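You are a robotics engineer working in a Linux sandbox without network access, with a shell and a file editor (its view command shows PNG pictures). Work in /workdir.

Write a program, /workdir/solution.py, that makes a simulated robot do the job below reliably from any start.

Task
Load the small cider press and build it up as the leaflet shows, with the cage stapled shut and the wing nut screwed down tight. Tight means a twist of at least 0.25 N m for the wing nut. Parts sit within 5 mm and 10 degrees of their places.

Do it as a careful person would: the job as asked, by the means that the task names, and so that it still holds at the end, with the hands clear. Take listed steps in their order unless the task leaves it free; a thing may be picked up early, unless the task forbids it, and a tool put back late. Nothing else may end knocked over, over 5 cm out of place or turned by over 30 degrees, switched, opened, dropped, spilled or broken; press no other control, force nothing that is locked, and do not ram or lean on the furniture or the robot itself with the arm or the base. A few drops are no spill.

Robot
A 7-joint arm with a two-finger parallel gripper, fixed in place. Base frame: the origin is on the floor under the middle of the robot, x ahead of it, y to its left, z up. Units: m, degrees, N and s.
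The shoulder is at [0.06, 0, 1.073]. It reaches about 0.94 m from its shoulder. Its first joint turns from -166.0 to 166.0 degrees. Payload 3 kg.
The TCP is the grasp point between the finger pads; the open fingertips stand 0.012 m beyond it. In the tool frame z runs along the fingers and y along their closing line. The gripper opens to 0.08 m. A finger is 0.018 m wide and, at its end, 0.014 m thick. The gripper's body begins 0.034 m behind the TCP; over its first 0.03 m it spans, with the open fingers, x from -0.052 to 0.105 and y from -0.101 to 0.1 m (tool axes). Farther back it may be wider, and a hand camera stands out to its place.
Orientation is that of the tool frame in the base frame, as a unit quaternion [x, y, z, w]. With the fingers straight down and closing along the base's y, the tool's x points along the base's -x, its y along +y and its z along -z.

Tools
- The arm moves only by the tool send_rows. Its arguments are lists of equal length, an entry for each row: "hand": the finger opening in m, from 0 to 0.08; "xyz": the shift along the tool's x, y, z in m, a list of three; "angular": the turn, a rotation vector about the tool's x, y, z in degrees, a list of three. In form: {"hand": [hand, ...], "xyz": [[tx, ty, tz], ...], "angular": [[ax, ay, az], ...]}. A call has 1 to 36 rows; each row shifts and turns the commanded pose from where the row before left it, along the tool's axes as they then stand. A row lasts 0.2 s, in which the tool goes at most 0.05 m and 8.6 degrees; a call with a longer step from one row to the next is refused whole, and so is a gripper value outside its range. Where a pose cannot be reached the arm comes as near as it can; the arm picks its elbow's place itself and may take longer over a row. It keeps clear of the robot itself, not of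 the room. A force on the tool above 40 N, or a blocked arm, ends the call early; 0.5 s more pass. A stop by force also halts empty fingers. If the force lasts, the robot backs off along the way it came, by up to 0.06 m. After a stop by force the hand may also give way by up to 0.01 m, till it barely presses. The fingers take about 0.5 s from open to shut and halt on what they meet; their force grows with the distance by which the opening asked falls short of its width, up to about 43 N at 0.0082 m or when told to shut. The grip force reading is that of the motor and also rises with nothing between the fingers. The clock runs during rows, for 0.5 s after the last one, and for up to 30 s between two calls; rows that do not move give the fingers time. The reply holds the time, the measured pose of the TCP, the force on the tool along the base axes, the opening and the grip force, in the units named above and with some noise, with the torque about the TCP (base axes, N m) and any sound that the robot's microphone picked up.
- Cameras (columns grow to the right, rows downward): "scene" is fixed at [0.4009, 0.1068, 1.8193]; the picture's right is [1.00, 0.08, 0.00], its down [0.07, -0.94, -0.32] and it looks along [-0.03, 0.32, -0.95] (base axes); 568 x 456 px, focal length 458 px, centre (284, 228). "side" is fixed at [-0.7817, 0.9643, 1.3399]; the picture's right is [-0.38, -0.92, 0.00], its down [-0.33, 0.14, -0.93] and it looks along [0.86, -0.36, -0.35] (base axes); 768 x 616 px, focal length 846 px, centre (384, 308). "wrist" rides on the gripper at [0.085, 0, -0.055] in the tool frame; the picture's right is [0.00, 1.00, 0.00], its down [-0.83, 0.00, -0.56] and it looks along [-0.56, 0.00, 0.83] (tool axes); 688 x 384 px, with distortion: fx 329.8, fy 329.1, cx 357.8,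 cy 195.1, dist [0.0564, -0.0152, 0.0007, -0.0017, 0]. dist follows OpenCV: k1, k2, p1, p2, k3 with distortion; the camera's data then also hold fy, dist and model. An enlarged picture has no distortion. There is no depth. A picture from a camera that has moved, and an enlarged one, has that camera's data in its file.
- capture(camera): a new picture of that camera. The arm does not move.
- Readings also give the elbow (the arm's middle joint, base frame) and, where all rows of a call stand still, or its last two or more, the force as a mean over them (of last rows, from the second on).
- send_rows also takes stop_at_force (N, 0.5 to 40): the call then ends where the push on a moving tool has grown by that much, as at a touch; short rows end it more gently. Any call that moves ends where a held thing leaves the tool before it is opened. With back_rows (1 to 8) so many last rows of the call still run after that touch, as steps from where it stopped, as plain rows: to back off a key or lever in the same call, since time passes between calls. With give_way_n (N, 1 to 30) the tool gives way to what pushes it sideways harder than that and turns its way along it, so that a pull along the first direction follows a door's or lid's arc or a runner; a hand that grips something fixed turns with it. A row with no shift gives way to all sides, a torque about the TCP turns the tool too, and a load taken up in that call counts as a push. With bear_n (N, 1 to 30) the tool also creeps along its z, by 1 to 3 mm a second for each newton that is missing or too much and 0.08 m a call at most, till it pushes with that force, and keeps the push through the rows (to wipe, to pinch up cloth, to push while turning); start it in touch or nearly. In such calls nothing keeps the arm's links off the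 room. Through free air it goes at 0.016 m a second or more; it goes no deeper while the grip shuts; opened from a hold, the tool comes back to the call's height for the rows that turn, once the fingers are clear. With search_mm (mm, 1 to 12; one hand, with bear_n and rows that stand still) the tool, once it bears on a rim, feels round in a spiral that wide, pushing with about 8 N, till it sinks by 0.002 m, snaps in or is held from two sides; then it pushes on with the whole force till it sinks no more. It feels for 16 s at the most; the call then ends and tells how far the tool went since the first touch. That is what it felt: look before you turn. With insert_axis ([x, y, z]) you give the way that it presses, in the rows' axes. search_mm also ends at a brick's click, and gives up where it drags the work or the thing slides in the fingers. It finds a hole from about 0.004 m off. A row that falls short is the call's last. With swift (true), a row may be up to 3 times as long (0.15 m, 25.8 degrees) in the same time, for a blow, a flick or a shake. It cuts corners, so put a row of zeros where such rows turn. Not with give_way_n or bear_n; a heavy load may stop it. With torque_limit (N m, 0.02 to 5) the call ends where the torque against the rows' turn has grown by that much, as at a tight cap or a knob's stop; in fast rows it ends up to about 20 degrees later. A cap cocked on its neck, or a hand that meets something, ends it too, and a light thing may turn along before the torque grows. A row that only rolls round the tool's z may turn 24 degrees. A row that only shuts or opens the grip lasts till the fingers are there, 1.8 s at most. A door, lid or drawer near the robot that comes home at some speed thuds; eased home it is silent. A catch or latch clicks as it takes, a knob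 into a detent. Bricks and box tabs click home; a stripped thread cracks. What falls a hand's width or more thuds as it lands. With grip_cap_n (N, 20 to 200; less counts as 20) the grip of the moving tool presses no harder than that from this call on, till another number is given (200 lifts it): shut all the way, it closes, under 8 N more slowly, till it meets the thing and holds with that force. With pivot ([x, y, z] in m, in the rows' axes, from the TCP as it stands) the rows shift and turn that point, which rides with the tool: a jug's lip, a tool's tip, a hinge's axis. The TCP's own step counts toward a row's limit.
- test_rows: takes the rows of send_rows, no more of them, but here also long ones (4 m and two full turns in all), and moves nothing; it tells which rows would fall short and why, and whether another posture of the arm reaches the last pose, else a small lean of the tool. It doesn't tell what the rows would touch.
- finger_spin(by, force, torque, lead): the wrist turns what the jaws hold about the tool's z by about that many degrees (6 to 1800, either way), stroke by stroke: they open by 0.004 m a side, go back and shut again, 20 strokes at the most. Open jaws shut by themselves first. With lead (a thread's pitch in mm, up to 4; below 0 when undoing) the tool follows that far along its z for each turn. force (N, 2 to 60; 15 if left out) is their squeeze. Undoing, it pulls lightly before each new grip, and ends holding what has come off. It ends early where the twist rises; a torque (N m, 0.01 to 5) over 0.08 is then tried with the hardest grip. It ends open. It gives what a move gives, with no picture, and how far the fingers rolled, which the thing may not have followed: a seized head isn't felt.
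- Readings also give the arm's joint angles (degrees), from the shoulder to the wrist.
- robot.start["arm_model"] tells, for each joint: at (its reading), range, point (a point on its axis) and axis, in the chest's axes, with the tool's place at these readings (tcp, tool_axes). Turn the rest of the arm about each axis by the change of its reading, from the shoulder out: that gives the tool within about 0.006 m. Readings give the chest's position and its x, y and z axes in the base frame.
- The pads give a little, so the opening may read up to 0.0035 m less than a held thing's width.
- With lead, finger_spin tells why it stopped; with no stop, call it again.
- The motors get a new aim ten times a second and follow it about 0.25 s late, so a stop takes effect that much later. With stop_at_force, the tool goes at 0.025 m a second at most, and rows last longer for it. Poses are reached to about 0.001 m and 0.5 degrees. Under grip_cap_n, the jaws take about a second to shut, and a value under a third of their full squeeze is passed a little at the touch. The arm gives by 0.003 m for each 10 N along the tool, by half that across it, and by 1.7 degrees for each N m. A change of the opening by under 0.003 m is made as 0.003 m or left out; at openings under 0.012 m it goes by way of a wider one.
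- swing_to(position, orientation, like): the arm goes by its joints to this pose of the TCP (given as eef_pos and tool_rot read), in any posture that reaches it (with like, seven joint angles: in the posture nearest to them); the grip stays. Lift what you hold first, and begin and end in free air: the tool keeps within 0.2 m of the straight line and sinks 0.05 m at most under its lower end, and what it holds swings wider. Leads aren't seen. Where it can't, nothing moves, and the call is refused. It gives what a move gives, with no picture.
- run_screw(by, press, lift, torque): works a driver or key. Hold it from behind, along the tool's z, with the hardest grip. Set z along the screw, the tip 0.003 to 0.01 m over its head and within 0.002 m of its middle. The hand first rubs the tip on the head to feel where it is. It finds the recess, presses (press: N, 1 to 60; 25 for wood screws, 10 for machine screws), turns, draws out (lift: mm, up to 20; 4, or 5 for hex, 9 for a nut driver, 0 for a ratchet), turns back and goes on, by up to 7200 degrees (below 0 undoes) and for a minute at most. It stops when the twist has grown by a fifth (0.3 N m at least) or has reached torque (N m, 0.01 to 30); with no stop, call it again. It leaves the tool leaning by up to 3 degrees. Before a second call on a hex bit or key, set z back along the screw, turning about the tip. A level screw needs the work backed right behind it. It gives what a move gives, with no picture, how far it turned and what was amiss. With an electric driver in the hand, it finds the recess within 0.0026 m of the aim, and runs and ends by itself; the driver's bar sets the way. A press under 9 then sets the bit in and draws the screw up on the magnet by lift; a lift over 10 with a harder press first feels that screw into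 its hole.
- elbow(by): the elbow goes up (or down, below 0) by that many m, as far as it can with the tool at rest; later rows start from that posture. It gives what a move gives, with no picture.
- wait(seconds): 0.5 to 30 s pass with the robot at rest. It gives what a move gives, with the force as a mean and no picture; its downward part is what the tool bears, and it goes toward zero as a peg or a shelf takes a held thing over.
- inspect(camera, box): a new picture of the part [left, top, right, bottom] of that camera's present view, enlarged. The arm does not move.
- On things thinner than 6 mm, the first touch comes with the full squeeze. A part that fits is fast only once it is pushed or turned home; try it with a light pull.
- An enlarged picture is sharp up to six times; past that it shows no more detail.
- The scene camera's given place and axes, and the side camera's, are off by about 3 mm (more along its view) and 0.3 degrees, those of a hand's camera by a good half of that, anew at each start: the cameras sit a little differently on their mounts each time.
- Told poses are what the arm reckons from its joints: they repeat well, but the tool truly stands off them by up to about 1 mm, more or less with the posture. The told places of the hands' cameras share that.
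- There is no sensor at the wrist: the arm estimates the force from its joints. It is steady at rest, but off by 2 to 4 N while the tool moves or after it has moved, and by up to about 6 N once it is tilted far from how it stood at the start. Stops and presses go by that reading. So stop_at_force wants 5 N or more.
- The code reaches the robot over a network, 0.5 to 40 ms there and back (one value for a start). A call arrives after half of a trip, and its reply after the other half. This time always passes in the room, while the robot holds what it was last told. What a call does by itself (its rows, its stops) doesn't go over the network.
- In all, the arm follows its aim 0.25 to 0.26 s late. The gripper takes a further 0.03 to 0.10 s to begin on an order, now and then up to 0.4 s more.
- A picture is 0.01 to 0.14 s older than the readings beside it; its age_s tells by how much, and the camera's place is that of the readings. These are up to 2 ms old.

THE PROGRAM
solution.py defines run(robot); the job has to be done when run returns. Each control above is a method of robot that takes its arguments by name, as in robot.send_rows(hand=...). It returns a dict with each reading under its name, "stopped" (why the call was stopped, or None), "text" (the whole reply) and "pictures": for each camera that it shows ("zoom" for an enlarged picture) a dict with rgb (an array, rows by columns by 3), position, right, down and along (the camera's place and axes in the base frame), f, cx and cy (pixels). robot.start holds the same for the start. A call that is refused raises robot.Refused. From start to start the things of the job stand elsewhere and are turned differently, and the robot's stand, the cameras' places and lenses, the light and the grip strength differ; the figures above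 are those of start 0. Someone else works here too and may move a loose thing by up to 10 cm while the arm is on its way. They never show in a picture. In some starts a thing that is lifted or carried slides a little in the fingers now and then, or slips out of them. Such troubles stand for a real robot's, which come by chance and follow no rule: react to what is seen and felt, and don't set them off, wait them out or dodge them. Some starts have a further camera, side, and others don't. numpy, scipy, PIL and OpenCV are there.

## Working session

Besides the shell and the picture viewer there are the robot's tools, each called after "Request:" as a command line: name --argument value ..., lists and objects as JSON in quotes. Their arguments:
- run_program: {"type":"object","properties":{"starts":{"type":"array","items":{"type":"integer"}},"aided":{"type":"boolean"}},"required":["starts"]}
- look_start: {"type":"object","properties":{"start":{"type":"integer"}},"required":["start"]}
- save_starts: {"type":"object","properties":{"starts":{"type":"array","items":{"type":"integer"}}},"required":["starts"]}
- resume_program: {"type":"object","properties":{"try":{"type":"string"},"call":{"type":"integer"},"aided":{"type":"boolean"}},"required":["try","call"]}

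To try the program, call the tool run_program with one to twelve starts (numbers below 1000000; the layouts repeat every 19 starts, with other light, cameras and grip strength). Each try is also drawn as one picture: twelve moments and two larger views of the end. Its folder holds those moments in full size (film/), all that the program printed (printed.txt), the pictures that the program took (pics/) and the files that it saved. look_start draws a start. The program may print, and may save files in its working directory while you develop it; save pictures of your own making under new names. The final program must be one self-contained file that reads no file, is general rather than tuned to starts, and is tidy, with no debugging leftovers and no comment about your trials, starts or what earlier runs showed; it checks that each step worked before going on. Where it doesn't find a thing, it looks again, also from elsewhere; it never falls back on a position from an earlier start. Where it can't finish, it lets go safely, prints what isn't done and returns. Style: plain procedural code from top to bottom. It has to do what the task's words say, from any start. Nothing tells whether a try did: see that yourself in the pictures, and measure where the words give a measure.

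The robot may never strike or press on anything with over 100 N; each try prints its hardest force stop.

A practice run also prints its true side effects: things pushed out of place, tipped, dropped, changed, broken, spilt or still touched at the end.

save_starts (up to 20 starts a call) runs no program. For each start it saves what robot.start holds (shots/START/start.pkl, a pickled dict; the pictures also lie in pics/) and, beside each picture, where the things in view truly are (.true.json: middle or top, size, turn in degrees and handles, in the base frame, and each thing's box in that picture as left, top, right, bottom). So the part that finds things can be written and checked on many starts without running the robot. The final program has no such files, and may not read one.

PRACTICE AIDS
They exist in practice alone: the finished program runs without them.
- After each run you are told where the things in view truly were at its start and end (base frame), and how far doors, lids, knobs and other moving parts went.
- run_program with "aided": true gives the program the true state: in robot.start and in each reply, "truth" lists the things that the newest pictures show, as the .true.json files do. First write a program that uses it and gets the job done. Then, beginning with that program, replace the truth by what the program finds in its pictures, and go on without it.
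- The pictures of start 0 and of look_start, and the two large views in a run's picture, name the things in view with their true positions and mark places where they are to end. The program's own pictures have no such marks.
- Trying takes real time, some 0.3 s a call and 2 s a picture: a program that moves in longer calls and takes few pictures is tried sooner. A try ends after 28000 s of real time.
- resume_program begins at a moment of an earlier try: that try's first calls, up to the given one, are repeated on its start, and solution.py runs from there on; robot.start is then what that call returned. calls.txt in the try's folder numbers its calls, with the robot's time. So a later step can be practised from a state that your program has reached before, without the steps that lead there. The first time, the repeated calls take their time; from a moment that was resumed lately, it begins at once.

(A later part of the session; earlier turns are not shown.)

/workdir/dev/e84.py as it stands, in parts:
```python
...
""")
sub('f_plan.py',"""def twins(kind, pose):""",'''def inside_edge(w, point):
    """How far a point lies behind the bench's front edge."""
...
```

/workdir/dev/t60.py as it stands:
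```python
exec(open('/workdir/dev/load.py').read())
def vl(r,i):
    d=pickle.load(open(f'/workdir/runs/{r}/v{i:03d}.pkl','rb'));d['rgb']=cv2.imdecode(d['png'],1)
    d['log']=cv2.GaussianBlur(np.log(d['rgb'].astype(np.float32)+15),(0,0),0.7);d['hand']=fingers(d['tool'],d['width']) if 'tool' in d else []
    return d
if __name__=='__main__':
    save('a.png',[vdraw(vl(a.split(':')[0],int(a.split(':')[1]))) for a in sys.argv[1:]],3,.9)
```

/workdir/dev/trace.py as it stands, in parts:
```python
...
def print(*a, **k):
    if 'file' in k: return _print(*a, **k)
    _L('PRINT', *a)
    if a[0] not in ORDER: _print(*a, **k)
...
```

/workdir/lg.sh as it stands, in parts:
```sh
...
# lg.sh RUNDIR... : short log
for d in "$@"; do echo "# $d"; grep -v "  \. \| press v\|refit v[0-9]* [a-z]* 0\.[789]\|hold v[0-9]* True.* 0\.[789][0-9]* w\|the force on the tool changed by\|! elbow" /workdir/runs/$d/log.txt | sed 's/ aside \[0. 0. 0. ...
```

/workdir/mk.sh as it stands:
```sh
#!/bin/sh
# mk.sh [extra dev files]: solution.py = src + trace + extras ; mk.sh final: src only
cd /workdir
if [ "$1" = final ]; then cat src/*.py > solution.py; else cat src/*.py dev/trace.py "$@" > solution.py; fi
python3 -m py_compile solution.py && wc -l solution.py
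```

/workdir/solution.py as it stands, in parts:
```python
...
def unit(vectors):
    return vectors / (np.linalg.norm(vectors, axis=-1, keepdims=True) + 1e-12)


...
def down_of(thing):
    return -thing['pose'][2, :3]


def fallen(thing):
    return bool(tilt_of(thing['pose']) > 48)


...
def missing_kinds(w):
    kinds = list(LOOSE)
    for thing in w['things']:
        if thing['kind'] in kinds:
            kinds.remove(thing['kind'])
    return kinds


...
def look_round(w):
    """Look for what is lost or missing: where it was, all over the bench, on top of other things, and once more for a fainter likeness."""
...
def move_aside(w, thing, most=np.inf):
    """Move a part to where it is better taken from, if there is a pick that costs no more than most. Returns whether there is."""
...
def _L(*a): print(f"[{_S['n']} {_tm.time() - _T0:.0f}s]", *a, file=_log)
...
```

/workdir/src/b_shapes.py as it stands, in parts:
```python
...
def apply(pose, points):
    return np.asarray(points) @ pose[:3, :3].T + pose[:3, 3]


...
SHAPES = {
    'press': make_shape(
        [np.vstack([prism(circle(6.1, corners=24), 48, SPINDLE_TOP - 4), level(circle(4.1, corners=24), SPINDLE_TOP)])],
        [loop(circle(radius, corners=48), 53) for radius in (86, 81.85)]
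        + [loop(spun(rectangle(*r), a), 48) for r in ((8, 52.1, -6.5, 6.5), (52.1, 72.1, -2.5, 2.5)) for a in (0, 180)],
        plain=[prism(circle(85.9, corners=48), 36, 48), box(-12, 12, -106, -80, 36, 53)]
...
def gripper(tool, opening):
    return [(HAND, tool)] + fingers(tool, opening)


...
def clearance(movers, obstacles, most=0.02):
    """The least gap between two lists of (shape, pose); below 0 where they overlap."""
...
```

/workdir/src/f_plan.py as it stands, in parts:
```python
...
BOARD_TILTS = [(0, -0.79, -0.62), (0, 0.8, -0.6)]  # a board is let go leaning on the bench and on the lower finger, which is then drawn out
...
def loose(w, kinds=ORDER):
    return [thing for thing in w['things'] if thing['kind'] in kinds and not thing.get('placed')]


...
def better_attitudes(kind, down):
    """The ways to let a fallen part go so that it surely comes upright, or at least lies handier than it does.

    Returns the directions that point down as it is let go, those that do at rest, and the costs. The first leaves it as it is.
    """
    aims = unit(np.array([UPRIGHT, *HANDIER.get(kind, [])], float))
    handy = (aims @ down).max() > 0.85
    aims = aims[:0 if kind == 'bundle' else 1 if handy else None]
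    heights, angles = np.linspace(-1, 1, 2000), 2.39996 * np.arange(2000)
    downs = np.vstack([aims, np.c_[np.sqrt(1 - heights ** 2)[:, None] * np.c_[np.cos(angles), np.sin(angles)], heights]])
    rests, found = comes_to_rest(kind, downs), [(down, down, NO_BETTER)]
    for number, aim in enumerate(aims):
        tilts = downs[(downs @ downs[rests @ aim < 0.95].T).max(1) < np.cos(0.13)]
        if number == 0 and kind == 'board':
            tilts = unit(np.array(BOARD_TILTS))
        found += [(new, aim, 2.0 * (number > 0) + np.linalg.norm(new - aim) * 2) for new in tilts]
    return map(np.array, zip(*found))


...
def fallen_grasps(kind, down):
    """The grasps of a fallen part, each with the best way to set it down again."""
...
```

```bash
cd /workdir; for s in 1 6 14 2 3 4 5 7; do echo -n "$s: "; grep -c 'LAB drop' runs/081_start$s/log.txt; done; grep -v '  \. ' runs/081_start7/log.txt | cut -c1-150 | awk '/pick block/{f=1} f' | sed -n 1,50p; grep -n -i "40 N\|force" runs/081_start7/log.txt | head -5 | cut -c1-200
```

```text
1: 4
6: 4
14: 8
2: 4
3: 7
4: 5
5: 5
7: 7
[576 1246s] == pick block [0.08, 0.637, 0.75] at [ 0. 38. 20.] lean 0 skew (0, 0) cost 0.9 aside [0. 0. 0.] t 1009.5
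[581 1252s] refit v128 block 0.71 [ 1.6 -3.1 -0. ] [0.  0.  0.4]
[583 1254s] refit v129 block 0.8 [-0.2  1.7 -0. ] [ 0.  -0.  -0.7]
[587 1259s] hold v130 True [ 0.1 -0.1  0.1] [-0.  -1.4  0.2] 0.94 w 0.0174
[588 1262s]   ! send_rows {} ['stopped in row 7: the held thing left the tool']
[588 1262s] travel failed [ 66.9  28.3   8.8 118.5  -8.3  33.5 -94.6] [ -63.2 -241.7   80.9] [-0.6 -0.8 49.3]
[588 1262s] lower False calls 1
[589 1262s] == look round ['block'] t 1028.7
[593 1267s] found v131 [('block', [0.204, 0.59, 0.75], 80, None)]
[595 1270s] refit v132 block 0.78 [-0.3  1.1 -0. ] [-0.  -0.  -0.1]
[595 1271s] refit v132 block 0.78 [ 0.  0. -0.] [-0. -0. -0.]
[595 1272s] == pick block [0.203, 0.59, 0.75] at [  0. -38.  20.] lean 0 skew (0, 0) cost 0.9 aside [0. 0. 0.] t 1038.7
[600 1280s] refit v133 block 0.77 [0.1 0.9 0. ] [-0.   0.   0.2]
[602 1282s] refit v134 block 0.84 [-0.3 -0.5  0. ] [ 0.  0. -0.]
[605 1286s]   ! send_rows {} ['stopped in row 6: the held thing left the tool']
[606 1287s] == look round ['block'] t 1057.9
[612 1293s] found v135 [('block', [0.205, 0.589, 0.75], 80, None)]
[612 1295s] == pick block [0.205, 0.589, 0.75] at [  0. -38.  20.] lean 0 skew (0, 0) cost 1.1 aside [0. 0. 0.] t 1065.6
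[616 1300s] refit v136 block 0.76 [-0.2  0.7  0. ] [ 0.  -0.   0.1]
[618 1302s] refit v137 block 0.87 [-0.1  0.3 -0. ] [-0.   0.  -0.2]
[624 1308s] hold v138 True [0.1 0.1 0.1] [-0.3 -1.3  0.1] 0.92 w 0.0174
[625 1310s] LAB drop block row 5 of 21 from press 229 height 115
[626 1311s]   ! send_rows {} ['heard: thud']
[627 1311s] travel failed [ 60.8  26.3   5.7 110.8  -2.7  43.9  46. ] [ 66.4 165.2  27.7] [-0.9 -0.6 23.6]
[627 1311s] lower False calls 3
[628 1312s] == look round ['block'] t 1088.2
[631 1315s] found v139 [('block', [0.248, 0.567, 0.75], 88, None)]
[631 1317s] == pick block [0.248, 0.567, 0.75] at [ 0. 38. 20.] lean 9 skew (0, 0) cost 1.0 aside [0. 0. 0.] t 1091.3
[637 1323s] refit v140 block 0.68 [ 0.6 -0.3  0. ] [-0.   0.   0.4]
[639 1326s] refit v141 block 0.84 [-0.2 -5.5  3.5] [-1.4  0.2  0.1]
[646 1335s] == pick block [0.254, 0.567, 0.752] at [-6. 39. 10.] lean 45 skew (0, 0) cost 4.3 aside [0. 0. 0.] t 1114.2
[651 1341s] refit v142 block 0.73 [-0.1  3.5 -0.3] [-0.4 -0.  -0. ]
[653 1345s] refit v143 block 0.61 [-0.   0.3 -0.1] [-0. -0. -0.]
[657 1352s] hold v144 True [-3.8 -0.1  2. ] [ 0.  -1.4 -0. ] 0.88 w 0.02
[657 1352s] == bench [0.2  0.56]
[659 1356s] hold v145 True [0.5 0.1 0.5] [-0.2 -0.3 -0. ] 0.83 w 0.02
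[667 1368s] == look round ['block'] t 1146.3
[670 1372s] found v146 [('block', [0.202, 0.581, 0.749], -126, None)]
[672 1375s] refit v147 block 0.65 [ 0.  -0.2 -1.3] [-0.9  0.  -0. ]
[672 1375s] refit v147 block 0.65 [ 0.  0. -0.] [ 0.  0. -0.]
[672 1377s] == pick block [0.202, 0.579, 0.749] at [-6. 39. 10.] lean 45 skew (0, 0) cost 4.3 aside [0. 0. 0.] t 1153.5
[675 1381s] refit v148 block 0.62 [0.  0.8 1.5] [ 0.1 -0.   0. ]
[677 1386s] refit v149 block 0.69 [ 0.  -0.5 -0.6] [-0. -0. -0.]
[682 1394s] hold v150 True [ 0.3 -0.2  0.3] [-0.3 -1.3  0.6] 0.89 w 0.02
[682 1394s] == bench [0.17 0.56]
[683 1397s] LAB drop block row 8 of 10 from press 298 height 22
[685 1399s] travel failed [  93.4   25.9  -13.3  125.1 -133.2   15.3   70.5] [-0.2 -3.   3.4] [-5.1  3.9 -3.1]
[685 1399s] lower False calls 3
[686 1399s] == look round ['block'] t 1174.8
[690 1404s] found v151 [('block', [0.161, 0.573, 0.75], 86, None)]
52:[63 165s]   ! send_rows {'stop_at_force': 8} ['stopped in row 5: the force on the tool changed by as much as was asked']
76:[83 204s]   ! send_rows {'stop_at_force': 8} ['stopped in row 5: the force on the tool changed by as much as was asked']
152:[160 494s]   ! send_rows {'stop_at_force': 8} ['stopped in row 4: the force on the tool changed by as much as was asked']
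203:[202 577s]   ! send_rows {'stop_at_force': 8} ['stopped in row 4: the force on the tool changed by as much as was asked']
210:[207 587s]   ! send_rows {'stop_at_force': 8} ['stopped in row 4: the force on the tool changed by as much as was asked']
```

```bash
cd /workdir && grep -v '  \. ' runs/081_start7/log.txt | cut -c1-130 | awk '/^\[690 /{f=1} f' | grep '==\|hold\|PRINT' | sed -n 1,44p; grep '  ! ' runs/081_start7/log.txt | grep -v 'as was asked\|left the tool\|thud' | cut -c1-220 | head
```

```text
[690 1406s] == pick block [0.161, 0.573, 0.75] at [  0. -30.  20.] lean 9 skew (0, 0) cost 1.2 aside [0. 0. 0.] t 1180.4
[702 1423s] == pick block [0.161, 0.573, 0.753] at [-3. 39. 10.] lean 45 skew (0, 0) cost 4.2 aside [0. 0. 0.] t 1199.8
[715 1444s] hold v156 True [-5.6 -0.3  3.2] [-0.1  2.6 -0.6] 0.9 w 0.02
[715 1444s] == bench [0.17 0.56]
[717 1449s] hold v157 True [ 0.  -0.1  0. ] [-0.2  0.2  0.2] 0.91 w 0.02
[725 1461s] == look round ['block'] t 1237.4
[728 1466s] == pick block [0.164, 0.573, 0.75] at [  0. -38.  20.] lean 9 skew (0, 0) cost 1.0 aside [0. 0. 0.] t 1241.1
[739 1482s] == pick block [0.16, 0.575, 0.753] at [-1. 39. 10.] lean 45 skew (0, 0) cost 4.1 aside [0. 0. 0.] t 1259.2
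[751 1502s] hold v163 True [-3.6 -0.   5.2] [ 0.6  2.2 -1.1] 0.88 w 0.02
[751 1502s] == bench [0.17 0.56]
[753 1507s] hold v164 True [-1.3 -0.1 -1.9] [-0.4  1.9  0.2] 0.85 w 0.02
[759 1516s] == look round ['block'] t 1292.9
[762 1521s] == pick block [0.167, 0.58, 0.749] at [-6. 39. 10.] lean 45 skew (0, 0) cost 4.3 aside [0. 0. 0.] t 1296.8
[773 1539s] hold v168 True [ 0.1 -0.2  0.1] [ 0.2 -1.1  0.2] 0.88 w 0.02
[773 1539s] == bench [0.17 0.56]
[775 1544s] hold v169 True [ 0.  -0.2  0. ] [-0.4 -0.   0.1] 0.9 w 0.02
[783 1553s] == look round ['block'] t 1329.1
[786 1558s] == pick block [0.168, 0.579, 0.749] at [-6. 39. 10.] lean 45 skew (0, 0) cost 4.3 aside [0. 0. 0.] t 1333.0
[796 1574s] hold v173 True [-0.6 -0.2  2.5] [ 0.4 -1.6 -0.1] 0.89 w 0.02
[796 1574s] == bench [0.17 0.56]
[800 1581s] hold v174 True [-0.6  0.  -2.5] [-0.2  1.4  0.3] 0.89 w 0.02
[806 1590s] == look round ['block'] t 1365.9
[809 1596s] == pick block [0.168, 0.575, 0.749] at [-6. 39. 10.] lean 45 skew (0, 0) cost 4.3 aside [0. 0. 0.] t 1369.6
[818 1613s] hold v178 True [-0.2 -0.3  2.2] [ 0.1 -2.  -0.4] 0.88 w 0.02
[818 1613s] == bench [0.17 0.56]
[821 1619s] hold v179 True [-1.5  0.1 -1.3] [0.1 2.3 0.3] 0.9 w 0.02
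[829 1632s] == look round ['block'] t 1402.3
[832 1638s] == pick block [0.162, 0.577, 0.749] at [-6. 39. 10.] lean 45 skew (0, 0) cost 4.3 aside [0. 0. 0.] t 1406.3
[843 1652s] hold v183 True [0.8 0.  0.9] [ 0.4 -0.9 -0.4] 0.87 w 0.02
[843 1652s] == bench [0.17 0.56]
[845 1656s] hold v184 True [ 0.  -0.2  0. ] [-0.3  0.2  0.4] 0.9 w 0.02
[852 1665s] == look round ['block'] t 1437.0
[855 1670s] == pick block [0.169, 0.577, 0.749] at [-6. 39. 10.] lean 45 skew (0, 0) cost 4.3 aside [0. 0. 0.] t 1440.5
[864 1686s] hold v188 True [-0.4  0.   2.5] [-0.1 -1.4  0.1] 0.88 w 0.02
[864 1686s] == bench [0.17 0.56]
[868 1693s] hold v189 True [-1.   0.1 -1.3] [-0.1  1.7 -0.2] 0.84 w 0.02
[874 1704s] == look round ['block'] t 1472.4
[877 1709s] == pick block [0.17, 0.574, 0.749] at [-6. 39. 10.] lean 45 skew (0, 0) cost 4.3 aside [0. 0. 0.] t 1476.1
[887 1728s] hold v193 True [0.1 0.1 0.1] [ 0.1 -1.3  0.1] 0.89 w 0.02
[887 1728s] == bench [0.17 0.56]
[889 1733s] hold v194 True [-0.1 -0.  -0.1] [0.  0.3 0.3] 0.89 w 0.02
[894 1740s] == look round ['block'] t 1501.3
[900 1752s] == pick block [0.182, 0.589, 0.75] at [  0. -38.  20.] lean 9 skew (0, 0) cost 1.0 aside [0. 0. 0.] t 1510.8
[906 1767s] == pick block [0.175, 0.593, 0.756] at [ 0. 38. 20.] lean 9 skew (0, 0) cost 1.0 aside [0. 0. 0.] t 1526.2
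[960 1871s]   ! send_rows {'grip_cap_n': 200} ['stopped in row 1: the force on the tool passed its limit at 40 N (the readings are from after the stop)']
```

```bash
cd /workdir && export OMP_NUM_THREADS=1 OPENBLAS_NUM_THREADS=1 && sed -i 's/3,.9)$/3,.65)/' dev/t60.py && python3 dev/t60.py 081_start7:166 081_start7:168 081_start7:169 081_start7:170 081_start7:171 081_start7:174 && awk '/^\[773 /{f=1} /^\[787 /{f=0} f' runs/081_start7/log.txt | cut -c1-170; awk '/^\[94[0-9] /{f=1} /^\[965 /{f=0} f' runs/081_start7/log.txt | grep -v '  \. ' | cut -c1-170; ls runs/081_start7/w7[5-9]*.pkl
```

```text
[773 1539s] hold v168 True [ 0.1 -0.2  0.1] [ 0.2 -1.1  0.2] 0.88 w 0.02
[773 1539s] == bench [0.17 0.56]
[774 1543s]   . 10 rows err [ 0.3  0.3 -0.5] 0.2 z 84.2 F [-0.9  3.1 -0.8] M [-0.25 -0.07 -0.22] w 0.02 q [  95   25  -13  128 -133   22   80]
[775 1544s] hold v169 True [ 0.  -0.2  0. ] [-0.4 -0.   0.1] 0.9 w 0.02
[776 1545s]   . 5 rows err [-0.1  0.5 -0.1] 0.6 z 68.5 F [ 0.5  2.1 -0.6] M [-0.07 -0.08 -0.11] w 0.02 q [  95   28  -12  127 -134   24   82]
[777 1547s]   . 2 rows err [0.3 0.5 0. ] 0.3 z 68.6 F [ 0.9  2.2 -0.5] M [-0.12 -0.09 -0.12] w 0.02 q [  95   28  -12  127 -135   24   83]
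[778 1548s]   . 2 rows err [-0.4 -0.8 -0.1] 0.3 z 68.5 F [ 1.   2.4 -1.1] M [-0.11  0.02 -0.1 ] w 0.02 q [  95   28  -12  127 -135   25   83]
[779 1550s]   . 4 rows err [-0.2 -0.2  1.5] 0.7 z 61.1 F [0.1 1.5 3.9] M [-0.11 -0.13  0.02] w 0.0196 q [  94   29  -11  127 -135   26   83]
[780 1550s]   . 1 rows err [-0.3 -0.4 -0.4] 0.2 z 59.2 F [0.43 1.02 1.53] M [-0.2   0.08  0.04] w 0.0314 q [  94   29  -11  127 -136   25   84]
[781 1552s]   . 15 rows err [-0.3 -0.  -0.4] 0.2 z 98.9 F [ 0.7  2.3 -1.5] M [0.06 0.04 0.  ] w 0.0314 q [  96   18  -11  136 -131   27   79]
[782 1553s]   . 5 rows err [-0.6 -0.1 -0.8] 0.2 z 123.5 F [-0.6  1.7 -1.7] M [-0.02 -0.02 -0.04] w 0.0314 q [  96   14  -11  138 -127   25   74]
[783 1553s]   . 3 rows err [-0.7 -0.6 -0.2] 0.2 z 169.1 F [-0.2  0.9 -0.9] M [-0.13 -0.05 -0.13] w 0.0314 q [  96    7  -12  140 -120   23   64]
[783 1553s] == look round ['block'] t 1329.1
[784 1554s]   . 2 rows err [-0.3  0.3  0.1] 0.2 z 179.4 F [ 1.1  1.2 -1.2] M [-0.04  0.   -0.06] w 0.0314 q [  96    6  -12  140 -118   22   62]
[785 1555s]   . 11 rows err [-1.   0.3  0.5] 0.1 z 246.8 F [-1.1  1.2 -0.3] M [-0.19 -0.05  0.02] w 0.0314 q [ 90  13 -12 113   3  70  -2]
[786 1556s] found v170 [('block', [0.168, 0.579, 0.749], -89, None)]
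[786 1558s] == pick block [0.168, 0.579, 0.749] at [-6. 39. 10.] lean 45 skew (0, 0) cost 4.3 aside [0. 0. 0.] t 1333.0
[941 1836s] refit v204 block 0.68 [ 0.1 -0.8  0.3] [ 0.2  0.  -0. ]
[945 1842s]   ! send_rows {} ['stopped in row 7: the held thing left the tool']
[946 1843s] == look round ['block'] t 1597.4
[950 1851s] found v205 [('block', [0.182, 0.59, 0.749], 72, None)]
[952 1855s] refit v206 block 0.59 [ 0.   0.9 -0.8] [-1.8  0.  -0. ]
[952 1856s] refit v206 block 0.58 [ 0.  -0.  -0.1] [-0.2  0.  -0. ]
[952 1857s] == pick block [0.18, 0.59, 0.749] at [-6. 39. 10.] lean 45 skew (0, 0) cost 4.3 aside [0. 0. 0.] t 1609.8
[955 1862s] refit v207 block 0.67 [0.  0.4 1.2] [1.8 0.  0. ]
[957 1867s] refit v208 block 0.67 [ 0.  -1.   0.2] [-0.3 -0.   0. ]
[960 1871s]   ! send_rows {'grip_cap_n': 200} ['stopped in row 1: the force on the tool passed its limit at 40 N (the readings are from after the stop)']
[963 1873s] == look round ['block'] t 1628.5
runs/081_start7/w759.pkl
runs/081_start7/w762.pkl
runs/081_start7/w783.pkl
runs/081_start7/w786.pkl
```

View /workdir/a.png

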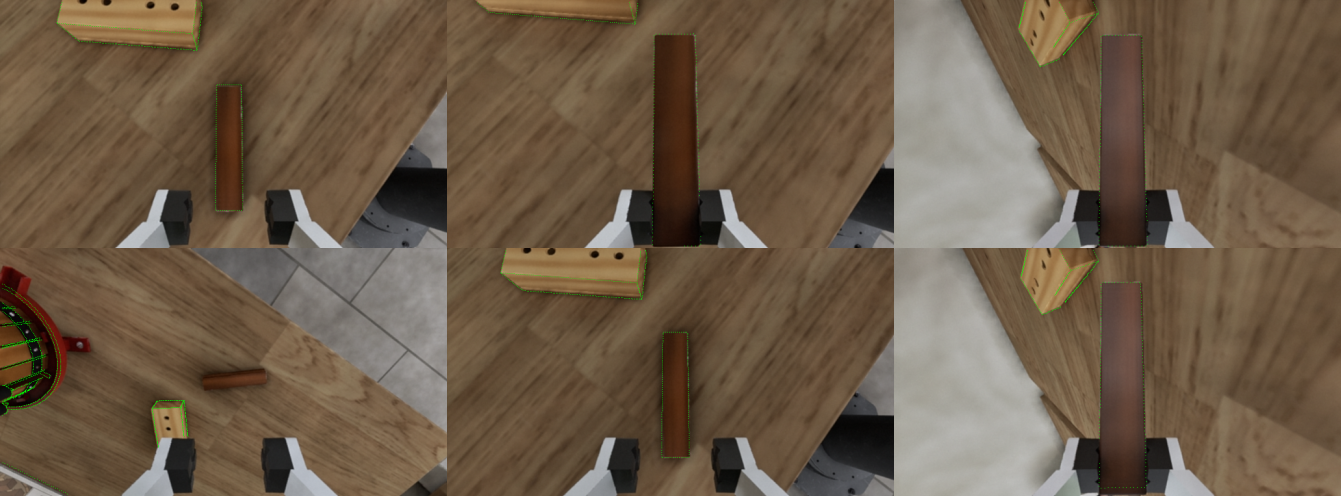

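```bash
cd /workdir && export OMP_NUM_THREADS=1 OPENBLAS_NUM_THREADS=1 && for f in runs/0[4-8]*/log.txt; do n=$(grep -c '== pick block.* 10\.\] lean' $f); [ $n -gt 0 ] && echo "$f $n: $(grep '== pick block.* 10\.\] lean' $f | sed 's/.* at //; s/ skew.*cost/ c/; s/ aside.*//' | uniq -c | head -4 | tr '\n' ';' | tr -s ' ')"; done; cat > dev/t86.py <<'EOF'
exec(open('/workdir/dev/t60.py').read().split("if __name__")[0])
for down in ((1,0,0),(0,1,0)):
    gs=list(fallen_grasps('block',np.array(down,float)))
    gs=[g for g in gs if clearance(gripper(g['pose'], g['width'] + 0.005), [(SHAPES['block'], np.eye(4))]) > 0.0004]
    print('down',down,len(gs))
    for g in sorted(gs,key=lambda g:g['cost']+g['later'])[:24:2]:
        print(np.round(g['pose'][:3,3]*1e3),'lean',g['lean'],'w',g['width'],'cost %.2f later %.2f'%(g['cost'],g['later']),'release down',np.round(-g['release'][2,:3],2),'fall %.0f'%(1e3*apply(g['release'],SHAPES['block']['corners'])[:,2].min()),'settled',np.round(-g['settled'][2,:3],1))
EOF
python3 dev/t86.py
```

```text
runs/052_start82/log.txt 1:  1 [-6. 39. 10.] lean 45 c 4.3;
runs/052_start86/log.txt 1:  1 [ -6. -39. 10.] lean 38 c 4.4;
runs/071_start9/log.txt 2:  1 [-6. 39. 10.] lean 45 c 4.3; 1 [ -6. -39. 10.] lean 38 c 4.4;
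runs/072_start10/log.txt 3:  1 [-5. 39. 10.] lean 0 c 5.7; 1 [-6. 39. 10.] lean 9 c 5.8; 1 [-5. 27. 10.] lean 0 c 5.9;
runs/072_start2/log.txt 1:  1 [-6. 39. 10.] lean 45 c 4.3;
runs/072_start3/log.txt 3:  1 [-6. 39. 10.] lean 31 c 4.5; 1 [-6. 39. 10.] lean 45 c 4.3; 1 [ -6. -39. 10.] lean 45 c 4.3;
runs/072_start8/log.txt 1:  1 [-6. 39. 10.] lean 45 c 4.6;
runs/075_start1/log.txt 2:  1 [ -9. -26. 10.] lean 38 c 4.9; 1 [ -7. -39. 10.] lean 38 c 4.6;
runs/075_start4/log.txt 5:  1 [ 0. -39. 10.] lean 60 c 4.7; 1 [-12. -28. 10.] lean -38 c 4.7; 1 [-5. 39. 10.] lean 9 c 5.5; 1 [-12. -28. 10.] lean -38 c 4.8;
runs/076_start3/log.txt 10:  1 [ 0. -39. 10.] lean 17 c 3.9; 1 [ 0. 39. 10.] lean 52 c 7.2; 1 [ 0. -39. 10.] lean -9 c 3.6; 2 [ 0. -39. 10.] lean 17 c 3.9;
runs/076_start4/log.txt 1:  1 [-6. 39. 10.] lean 45 c 4.3;
runs/076_start7/log.txt 3:  1 [ -6. -39. 10.] lean 45 c 6.0; 2 [ -6. -39. 10.] lean 45 c 4.3;
runs/076_start9/log.txt 7:  1 [-6. 39. 10.] lean 45 c 4.3; 2 [ -6. -39. 10.] lean 45 c 4.3; 1 [-6. 39. 10.] lean 45 c 4.3; 1 [ 0. 39. 10.] lean 45 c 3.9;
runs/077_start4/log.txt 1:  1 [-6. 39. 10.] lean 45 c 6.0;
runs/079_start11/log.txt 1:  1 [ -6. -39. 10.] lean 45 c 4.3;
runs/081_start1/log.txt 4:  1 [ 0. -27. 10.] lean 45 c 4.3; 1 [-12. -40. 10.] lean -38 c 4.9; 1 [-10. 39. 10.] lean 45 c 4.8; 1 [-8. 38. 10.] lean 45 c 4.8;
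runs/081_start7/log.txt 20:  2 [-6. 39. 10.] lean 45 c 4.3; 1 [-3. 39. 10.] lean 45 c 4.2; 1 [-1. 39. 10.] lean 45 c 4.1; 6 [-6. 39. 10.] lean 45 c 4.3;
down (1, 0, 0) 80
[-6. 39. 10.] lean 45 w 0.02 cost 2.21 later 2.11 release down [ 0.36 -0.57 -0.74] fall 0 settled [ 0. -0. -1.]
[-6. 39. 10.] lean 38 w 0.02 cost 2.18 later 2.16 release down [ 0.36 -0.57 -0.74] fall 0 settled [ 0. -0. -1.]
[-6. 39. 10.] lean -31 w 0.02 cost 2.14 later 2.23 release down [ 0.36 -0.57 -0.74] fall 0 settled [ 0. -0. -1.]
[-6. 27. 10.] lean 45 w 0.02 cost 2.21 later 2.17 release down [ 0.33 -0.63 -0.7 ] fall 0 settled [ 0. -0. -1.]
[-6. 27. 10.] lean 38 w 0.02 cost 2.18 later 2.23 release down [ 0.33 -0.63 -0.7 ] fall 0 settled [ 0. -0. -1.]
[ -6. -39.  10.] lean -31 w 0.02 cost 2.14 later 2.32 release down [ 0.34  0.64 -0.69] fall 0 settled [ 0.  0. -1.]
[ -6. -39.  10.] lean 31 w 0.02 cost 2.14 later 2.32 release down [ 0.34  0.64 -0.69] fall 0 settled [ 0.  0. -1.]
[-6. 27. 10.] lean -31 w 0.02 cost 2.14 later 2.36 release down [ 0.33 -0.63 -0.7 ] fall 1 settled [ 0. -0. -1.]
[-6. 39. 10.] lean -24 w 0.02 cost 2.09 later 2.42 release down [ 0.33 -0.63 -0.7 ] fall 0 settled [ 0. -0. -1.]
[ -6. -39.  10.] lean -24 w 0.02 cost 2.09 later 2.43 release down [ 0.34  0.64 -0.69] fall 0 settled [ 0.  0. -1.]
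[ -6. -39.  10.] lean 17 w 0.02 cost 2.02 later 2.56 release down [ 0.34  0.64 -0.69] fall 0 settled [ 0.  0. -1.]
[-6. 39. 10.] lean -17 w 0.02 cost 2.02 later 2.56 release down [ 0.33 -0.63 -0.7 ] fall 0 settled [ 0. -0. -1.]
down (0, 1, 0) 137
[  0. -39.  20.] lean 60 w 0.018000000000000002 cost 0.93 later 0.25 release down [ 0. -0. -1.] fall 0 settled [-0. -0. -1.]
[  0. -27.  19.] lean 52 w 0.018000000000000002 cost 1.00 later 0.49 release down [ 0.05  0.06 -1.  ] fall 0 settled [-0. -0. -1.]
[ 0. 27. 20.] lean 52 w 0.018000000000000002 cost 1.00 later 0.50 release down [-0.03  0.11 -0.99] fall 0 settled [ 0. -0. -1.]
[  0. -27.  19.] lean -45 w 0.018000000000000002 cost 1.07 later 0.56 release down [ 0. -0. -1.] fall 0 settled [-0. -0. -1.]
[  0. -39.  20.] lean 45 w 0.018000000000000002 cost 1.07 later 0.68 release down [ 0.04  0.14 -0.99] fall 0 settled [-0. -0. -1.]
[ 0. 27. 20.] lean 45 w 0.018000000000000002 cost 1.07 later 0.71 release down [-0.01  0.19 -0.98] fall 0 settled [ 0. -0. -1.]
[  0. -39.  20.] lean -38 w 0.018000000000000002 cost 1.14 later 0.79 release down [-0.03  0.03 -1.  ] fall 0 settled [ 0. -0. -1.]
[  0. -27.  19.] lean 38 w 0.018000000000000002 cost 1.14 later 0.86 release down [-0.01  0.19 -0.98] fall 0 settled [ 0. -0. -1.]
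[ 0. 33. 20.] lean 45 w 0.018000000000000002 cost 1.46 later 0.71 release down [-0.01  0.19 -0.98] fall 0 settled [ 0. -0. -1.]
[  0. -27.  19.] lean -31 w 0.018000000000000002 cost 1.20 later 1.00 release down [-0.03  0.11 -0.99] fall 0 settled [ 0. -0. -1.]
[  0. -27.  19.] lean 31 w 0.018000000000000002 cost 1.20 later 1.08 release down [-0.05  0.28 -0.96] fall 0 settled [ 0. -0. -1.]
[  0. -27.  19.] lean -24 w 0.018000000000000002 cost 1.27 later 1.22 release down [-0.01  0.19 -0.98] fall 0 settled [ 0. -0. -1.]
```

```bash
cd /workdir && export OMP_NUM_THREADS=1 OPENBLAS_NUM_THREADS=1 && awk '/^\[957 /{f=1} /^\[963 /{f=0} f' runs/081_start7/log.txt | cut -c1-150; python3 - <<'EOF'
import sys
sys.path.insert(0,'dev'); from ed import sub
sub('f_plan.py',"""            tilts = unit(np.array(BOARD_TILTS))
""","""            tilts = unit(np.array(BOARD_TILTS))
        if kind == 'block':  # let go aslant, it bounces on to any side
            tilts = tilts[tilts @ aim > 0.98]
""")
EOF
sed -i 's/\[:24:2\]/[:12:2]/' dev/t86.py; python3 dev/t86.py
cat > dev/x_block.py <<'EOF'


# ---- development: roll each block on to its side and back
_fake = [False]
_read0 = read_arm
def read_arm(w, reply):
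    _read0(w, reply)
    if _fake[0] and w.get('opening') == 0 and 0.016 < w['width'] < 0.0215: w['width'] = 0.0374 - w['width']
def build(w):
    w['dropped'] = True
    for i in range(2):
        other = loose(w, ['block'])[1] if i == 0 else mine
        for fake in (True, False):
            _fake[0] = fake
            for k in range(9):
                if missing_kinds(w) or any(t.get('lost') for t in w['things']): look_round(w)
                mine = [b for b in loose(w, ['block']) if b is not other][0]
                was, moves = fallen(mine), mine.get('moves', 0)
                _L('LAB state', np.round(down_of(mine), 1))
                if not move_aside(w, mine): _L('LAB no pick'); break
                if not was and mine.get('moves', 0) > moves: break
            _L('LAB righted', i, fake, 'steps', k + 1)
EOF
./mk.sh dev/x_block.py
```

```text
[957 1867s] refit v208 block 0.67 [ 0.  -1.   0.2] [-0.3 -0.   0. ]
[958 1869s]   . 6 rows err [0.5 0.5 0.4] 0.1 z 15.1 F [ 1.8  0.8 -1. ] M [-0.05  0.18  0.02] w 0.034 q [ 87  53   6  87 -44  73 -34]
[959 1870s]   . 2 rows err [ 0.5 -0.2  0.1] 0.1 z 14.8 F [3.6 2.6 0.6] M [-0.05  0.2  -0.02] w 0.0337 q [ 87  53   6  88 -44  72 -33]
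[960 1871s]   ! send_rows {'grip_cap_n': 200} ['stopped in row 1: the force on the tool passed its limit at 40 N (the readings are from after the stop
[960 1871s]   . 1 rows err [ 0.1 -0.6  0.1] 0.1 z 14.8 F [1.86 1.53 3.37] M [-0.04  0.02  0.11] w 0.027 q [ 87  53   6  88 -44  72 -33]
[961 1872s]   . 1 rows err [0.1 0.6 0. ] 0.2 z 14.8 F [ 1.72  0.73 -2.75] M [-0.03  0.01  0.01] w 0.0337 q [ 87  53   6  87 -44  73 -33]
[962 1873s]   . 5 rows err [-0.2 -0.1  0. ] 0.2 z 39.8 F [ 1.9  3.  -2. ] M [-0.2   0.21 -0.13] w 0.0337 q [ 86  50   7  89 -44  74 -34]
down (1, 0, 0) 80
[ -6. -39.  10.] lean 45 w 0.02 cost 2.21 later 2.56 release down [ 0.  1. -0.] fall 0 settled [-0.  1.  0.]
[ -6. -27.  10.] lean 45 w 0.02 cost 2.21 later 2.56 release down [ 0.  1. -0.] fall 0 settled [-0.  1.  0.]
[-6. 39. 10.] lean 38 w 0.02 cost 2.18 later 2.75 release down [ 0. -1. -0.] fall 0 settled [-0. -1.  0.]
[-6. 27. 10.] lean 38 w 0.02 cost 2.18 later 2.75 release down [ 0. -1. -0.] fall 0 settled [-0. -1.  0.]
[ -6. -39.  10.] lean 31 w 0.02 cost 2.14 later 2.97 release down [ 0.  1. -0.] fall 0 settled [-0.  1.  0.]
[ -6. -27.  10.] lean 31 w 0.02 cost 2.14 later 2.97 release down [ 0.  1. -0.] fall 0 settled [-0.  1.  0.]
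down (0, 1, 0) 137
[  0. -39.  20.] lean 60 w 0.018000000000000002 cost 0.93 later 0.25 release down [ 0. -0. -1.] fall 0 settled [-0. -0. -1.]
[  0. -27.  19.] lean 52 w 0.018000000000000002 cost 1.00 later 0.49 release down [ 0.05  0.06 -1.  ] fall 0 settled [-0. -0. -1.]
[ 0. 27. 20.] lean 52 w 0.018000000000000002 cost 1.00 later 0.50 release down [-0.03  0.11 -0.99] fall 0 settled [ 0. -0. -1.]
[  0. -27.  19.] lean -45 w 0.018000000000000002 cost 1.07 later 0.56 release down [ 0. -0. -1.] fall 0 settled [-0. -0. -1.]
[  0. -39.  20.] lean 45 w 0.018000000000000002 cost 1.07 later 0.68 release down [ 0.04  0.14 -0.99] fall 0 settled [-0. -0. -1.]
[ 0. 27. 20.] lean 45 w 0.018000000000000002 cost 1.07 later 0.71 release down [-0.01  0.19 -0.98] fall 0 settled [ 0. -0. -1.]
2432 solution.py
```

Request:
run_program --starts '[7,3,8,2]' --aided false

```text
start 7: the program ran to its end; ended at 659 s after 383 calls; force stops 0; side effects: none; picture: runs/082_start7/film.png
truly, at the start (base frame, m): pulp bundle middle [0.293, 0.429, 0.771], turned 150.0 degrees; cage half middle [0.554, 0.575, 0.786], turned -47.0 degrees; cage staple middle [0.284, 0.623, 0.767], turned -10.0 degrees; half-moon board middle [0.189, 0.746, 0.758], turned -117.0 degrees; press block middle [0.082, 0.637, 0.75], turned -128.0 degrees; pulp bundle middle [0.519, 0.189, 0.771], turned 124.0 degrees; cage half middle [0.662, 0.385, 0.786], turned -37.0 degrees; cage staple middle [0.294, 0.678, 0.767], turned -10.0 degrees; half-moon board middle [0.574, 0.307, 0.758], turned -77.0 degrees; press block middle [0.378, 0.309, 0.75], turned 46.0 degrees; pressure plate middle [0.764, 0.18, 0.75], turned 123.0 degrees; wing nut middle [0.689, 0.498, 0.755], turned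 -24.0 degrees; staple block middle [0.289, 0.651, 0.753], turned -10.0 degrees
truly, at the end (base frame, m): pulp bundle middle [0.293, 0.429, 0.771], turned 150.0 degrees; cage half middle [0.554, 0.575, 0.786], turned -47.0 degrees; cage staple middle [0.284, 0.623, 0.767], turned -10.0 degrees; half-moon board middle [0.189, 0.746, 0.758], turned -117.0 degrees; press block middle [0.173, 0.56, 0.75], turned 76.0 degrees; pulp bundle middle [0.519, 0.189, 0.771], turned 124.0 degrees; cage half middle [0.662, 0.385, 0.786], turned -37.0 degrees; cage staple middle [0.294, 0.678, 0.767], turned -10.0 degrees; half-moon board middle [0.574, 0.307, 0.758], turned -77.0 degrees; press block middle [0.665, 0.211, 0.75], turned 10.0 degrees; pressure plate middle [0.764, 0.18, 0.75], turned 123.0 degrees; wing nut middle [0.689, 0.498, 0.755], turned -24.0 degrees; staple block middle [0.289, 0.651, 0.753], turned -10.0 degrees
The press is built up and the wing nut is tight.

start 3: the program ran to its end; ended at 569 s after 356 calls; force stops 1, the hardest at 40 N; side effects: none; picture: runs/082_start3/film.png
truly, at the start (base frame, m): pulp bundle middle [0.399, 0.218, 0.771], turned -14.0 degrees; cage half middle [0.47, 0.591, 0.786], turned 173.0 degrees; cage staple middle [0.22, 0.505, 0.767], turned -32.0 degrees; half-moon board middle [0.355, 0.74, 0.758], turned -59.0 degrees; press block middle [0.116, 0.565, 0.75], turned 39.0 degrees; pulp bundle middle [0.607, 0.145, 0.771], turned -115.0 degrees; cage half middle [0.762, 0.279, 0.786], turned -123.0 degrees; cage staple middle [0.25, 0.552, 0.767], turned -32.0 degrees; half-moon board middle [0.627, 0.447, 0.758], turned -2.0 degrees; press block middle [0.57, 0.274, 0.75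], turned -169.0 degrees; pressure plate middle [0.795, 0.136, 0.75], turned 83.0 degrees; wing nut middle [0.66, 0.049, 0.755], turned -6.0 degrees; staple block middle [0.235, 0.529, 0.753], turned -32.0 degrees
truly, at the end (base frame, m): pulp bundle middle [0.399, 0.218, 0.771], turned -14.0 degrees; cage half middle [0.47, 0.591, 0.786], turned 173.0 degrees; cage staple middle [0.22, 0.505, 0.767], turned -32.0 degrees; half-moon board middle [0.355, 0.74, 0.758], turned -59.0 degrees; press block middle [0.139, 0.594, 0.75], turned -41.0 degrees; pulp bundle middle [0.607, 0.145, 0.771], turned -115.0 degrees; cage half middle [0.762, 0.279, 0.786], turned -123.0 degrees; cage staple middle [0.25, 0.552, 0.767], turned -32.0 degrees; half-moon board middle [0.627, 0.447, 0.758], turned -2.0 degrees; press block middle [0.664, 0.314, 0.75], turned -106.0 degrees; pressure plate middle [0.795, 0.136, 0.75], turned 83.0 degrees; wing nut middle [0.66, 0.049, 0.755], turned -6.0 degrees; staple block middle [0.235, 0.529, 0.753], turned -32.0 degrees
The press is built up and the wing nut is tight.

start 8: the program ran to its end; ended at 814 s after 487 calls; force stops 0; side effects: none; picture: runs/082_start8/film.png
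truly, at the start (base frame, m): pulp bundle middle [0.629, 0.229, 0.771], turned -38.0 degrees; cage half middle [0.852, 0.171, 0.786], turned 34.0 degrees; cage staple middle [0.74, 0.297, 0.767], turned -65.0 degrees; half-moon board middle [0.856, -0.005, 0.758], turned 39.0 degrees; press block middle [0.778, 0.439, 0.75], turned -146.0 degrees; pulp bundle middle [0.547, 0.037, 0.771], turned 107.0 degrees; cage half middle [0.713, -0.401, 0.786], turned -84.0 degrees; cage staple middle [0.791, 0.321, 0.767], turned -65.0 degrees; half-moon board middle [0.919, -0.215, 0.758], turned -171.0 degrees; press block middle [0.671, -0.149, 0.75], turned -84.0 degrees; pressure plate middle [0.565, -0.218, 0.75], turned 153.0 degrees; wing nut middle [0.562, -0.423, 0.755], turned 52.0 degrees
truly, at the end (base frame, m): pulp bundle middle [0.629, 0.229, 0.771], turned -38.0 degrees; cage half middle [0.852, 0.171, 0.786], turned 34.0 degrees; cage staple middle [0.74, 0.297, 0.767], turned -65.0 degrees; half-moon board middle [0.856, -0.005, 0.758], turned 39.0 degrees; press block middle [0.66, -0.214, 0.75], turned -144.0 degrees; pulp bundle middle [0.547, 0.037, 0.771], turned 107.0 degrees; cage half middle [0.713, -0.402, 0.786], turned -84.0 degrees; cage staple middle [0.791, 0.321, 0.767], turned -65.0 degrees; half-moon board middle [0.919, -0.215, 0.758], turned -171.0 degrees; press block middle [0.626, -0.286, 0.788], turned -143.0 degrees; pressure plate middle [0.565, -0.218, 0.75], turned 153.0 degrees; wing nut middle [0.562, -0.423, 0.755], turned 52.0 degrees
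The press is built up and the wing nut is tight.

start 2: the program ran to its end; ended at 782 s after 492 calls; force stops 0; side effects: none; picture: runs/082_start2/film.png
truly, at the start (base frame, m): pulp bundle middle [0.92, 0.022, 0.771], turned -30.0 degrees; cage half middle [0.729, -0.381, 0.786], turned -39.0 degrees; cage staple middle [0.847, -0.078, 0.767], turned -136.0 degrees; half-moon board middle [0.691, -0.155, 0.758], turned -2.0 degrees; press block middle [0.755, -0.026, 0.75], turned 40.0 degrees; pulp bundle middle [0.338, -0.57, 0.771], turned 134.0 degrees; cage half middle [0.565, -0.533, 0.786], turned -31.0 degrees; cage staple middle [0.886, -0.118, 0.767], turned -136.0 degrees; half-moon board middle [0.414, -0.446, 0.758], turned -4.0 degrees; press block middle [0.428, -0.205, 0.75], turned 117.0 degrees; pressure plate middle [0.207, -0.603, 0.75], turned 154.0 degrees; wing nut middle [0.395, -0.317, 0.755], turned -174.0 degrees
truly, at the end (base frame, m): 
The press is built up and the wing nut is tight.
```

```bash
cd /workdir && for s in 7 3 8 2; do echo "-- $s: $(grep 'LAB righted\|LAB no' runs/082_start$s/log.txt | sed 's/.*LAB //' | tr '\n' ';')"; done; grep -v '  \. ' runs/082_start8/log.txt | grep '==\|LAB\|found\|  ! ' | grep -v 'as was asked' | sed 's/ aside.*//; s/^\[\([0-9]*\) [0-9]*s\]/\1/' | cut -c1-110 | tail -42; grep -B3 'passed its limit' runs/082_start3/log.txt | cut -c1-150
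```

```text
-- 7: righted 0 True steps 9;righted 0 False steps 2;righted 1 True steps 9;righted 1 False steps 3;
-- 3: righted 0 True steps 9;righted 0 False steps 3;righted 1 True steps 5;righted 1 False steps 4;
-- 8: righted 0 True steps 9;righted 0 False steps 9;righted 1 True steps 9;righted 1 False steps 6;
-- 2: righted 0 True steps 8;righted 0 False steps 4;righted 1 True steps 6;righted 1 False steps 8;
251 == pick block [0.818, 0.392, 0.75] at [ 0. 21. 20.] lean 38 skew (35, 0) cost 4.7
263 LAB state [1. 0. 0.]
263 == pick block [0.818, 0.394, 0.749] at [-6. 27. 10.] lean 45 skew (35, 0) cost 8.4
267 == look round ['block'] t 441.8
271 found v52 [('block', [0.825, 0.405, 0.75], 70, None)]
280 LAB state [-0. -0. -1.]
280 == pick block [0.824, 0.405, 0.75] at [ 0. 30. 20.] lean 45 skew (0, 0) cost 1.6
291 LAB state [ 1. -0. -0.]
291 == pick block [0.826, 0.404, 0.749] at [-6. 39. 10.] lean 45 skew (0, 0) cost 5.1
302 == bench [ 0.59 -0.34]
314 LAB state [ 0. -1. -0.]
314 == pick block [0.69, -0.352, 0.788] at [ 0. 39. 20.] lean -9 skew (0, 0) cost 4.0
321 == look round ['block'] t 541.5
327 found v63 []
329 found v64 [('block', [0.579, -0.35, 0.788], 70, None)]
334 LAB state [-0.  1. -0.]
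334 == pick block [0.579, -0.35, 0.788] at [  0. -39.  20.] lean 60 skew (0, 0) cost 1.2
349 LAB state [ 0.  1. -0.]
349 == pick block [0.577, -0.351, 0.788] at [  0. -39.  20.] lean -17 skew (0, 0) cost 3.0
362 == bench [ 0.69 -0.25]
367 == bench [ 0.76 -0.25]
376 == look round ['block'] t 642.7
380 found v73 [('block', [0.766, -0.251, 0.749], -140, None)]
382 LAB state [1. 0. 0.]
382 == pick block [0.765, -0.253, 0.749] at [-6. 39. 10.] lean -9 skew (0, 0) cost 5.7
394 LAB righted 1 True steps 9
394 LAB state [ 0. -0. -1.]
394 == pick block [0.764, -0.253, 0.75] at [ 0.  0. 20.] lean 0 skew (0, 0) cost 1.5
398 LAB state [ 0.1  0.1 -1. ]
398 == pick block [0.762, -0.251, 0.762] at [ 0.  0. 20.] lean 0 skew (0, 0) cost 1.1
410 LAB state [ 1.   0.1 -0. ]
410 == pick block [0.763, -0.25, 0.757] at [-5. 27. 10.] lean -9 skew (0, 0) cost 5.8
414 LAB state [ 1. -0. -0.]
414 == pick block [0.766, -0.251, 0.749] at [-6. 39. 10.] lean 45 skew (0, 0) cost 5.6
424 == bench [ 0.77 -0.24]
437 LAB state [-0. -1.  0.]
437 == pick block [0.768, -0.249, 0.788] at [ 0. 39. 20.] lean 60 skew (0, 0) cost 1.9
447 == bench [ 0.77 -0.25]
464 LAB state [ 0.  0. -1.]
464 == pick block [0.765, -0.248, 0.75] at [ 0.  0. 20.] lean 0 skew (0, 0) cost 1.0
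476 == bench [ 0.66 -0.21]
485 LAB righted 1 False steps 6
[107 247s]   . 10 rows err [-0.1 -0.8 -0.3] 0.3 z 58.8 F [0.1 0.9 0. ] M [-0.13 -0.04  0.08] w 0.0401 q [  25   43    2  102   -9   20 -139]
[108 249s] refit v22 block 0.64 [-0.6 -3.1  0.3] [0.  0.  0.2]
[109 256s]   . 7 rows err [ 0.2  0.1 -0.1] 0.4 z 31.2 F [0.  2.  1.3] M [-0.14 -0.09 -0.16] w 0.0401 q [  25   47    1  100  -10   19 -138]
[110 257s]   ! send_rows {'grip_cap_n': 200} ['stopped in row 1: the force on the tool passed its limit at 40 N (the readings are from after the stop)
```

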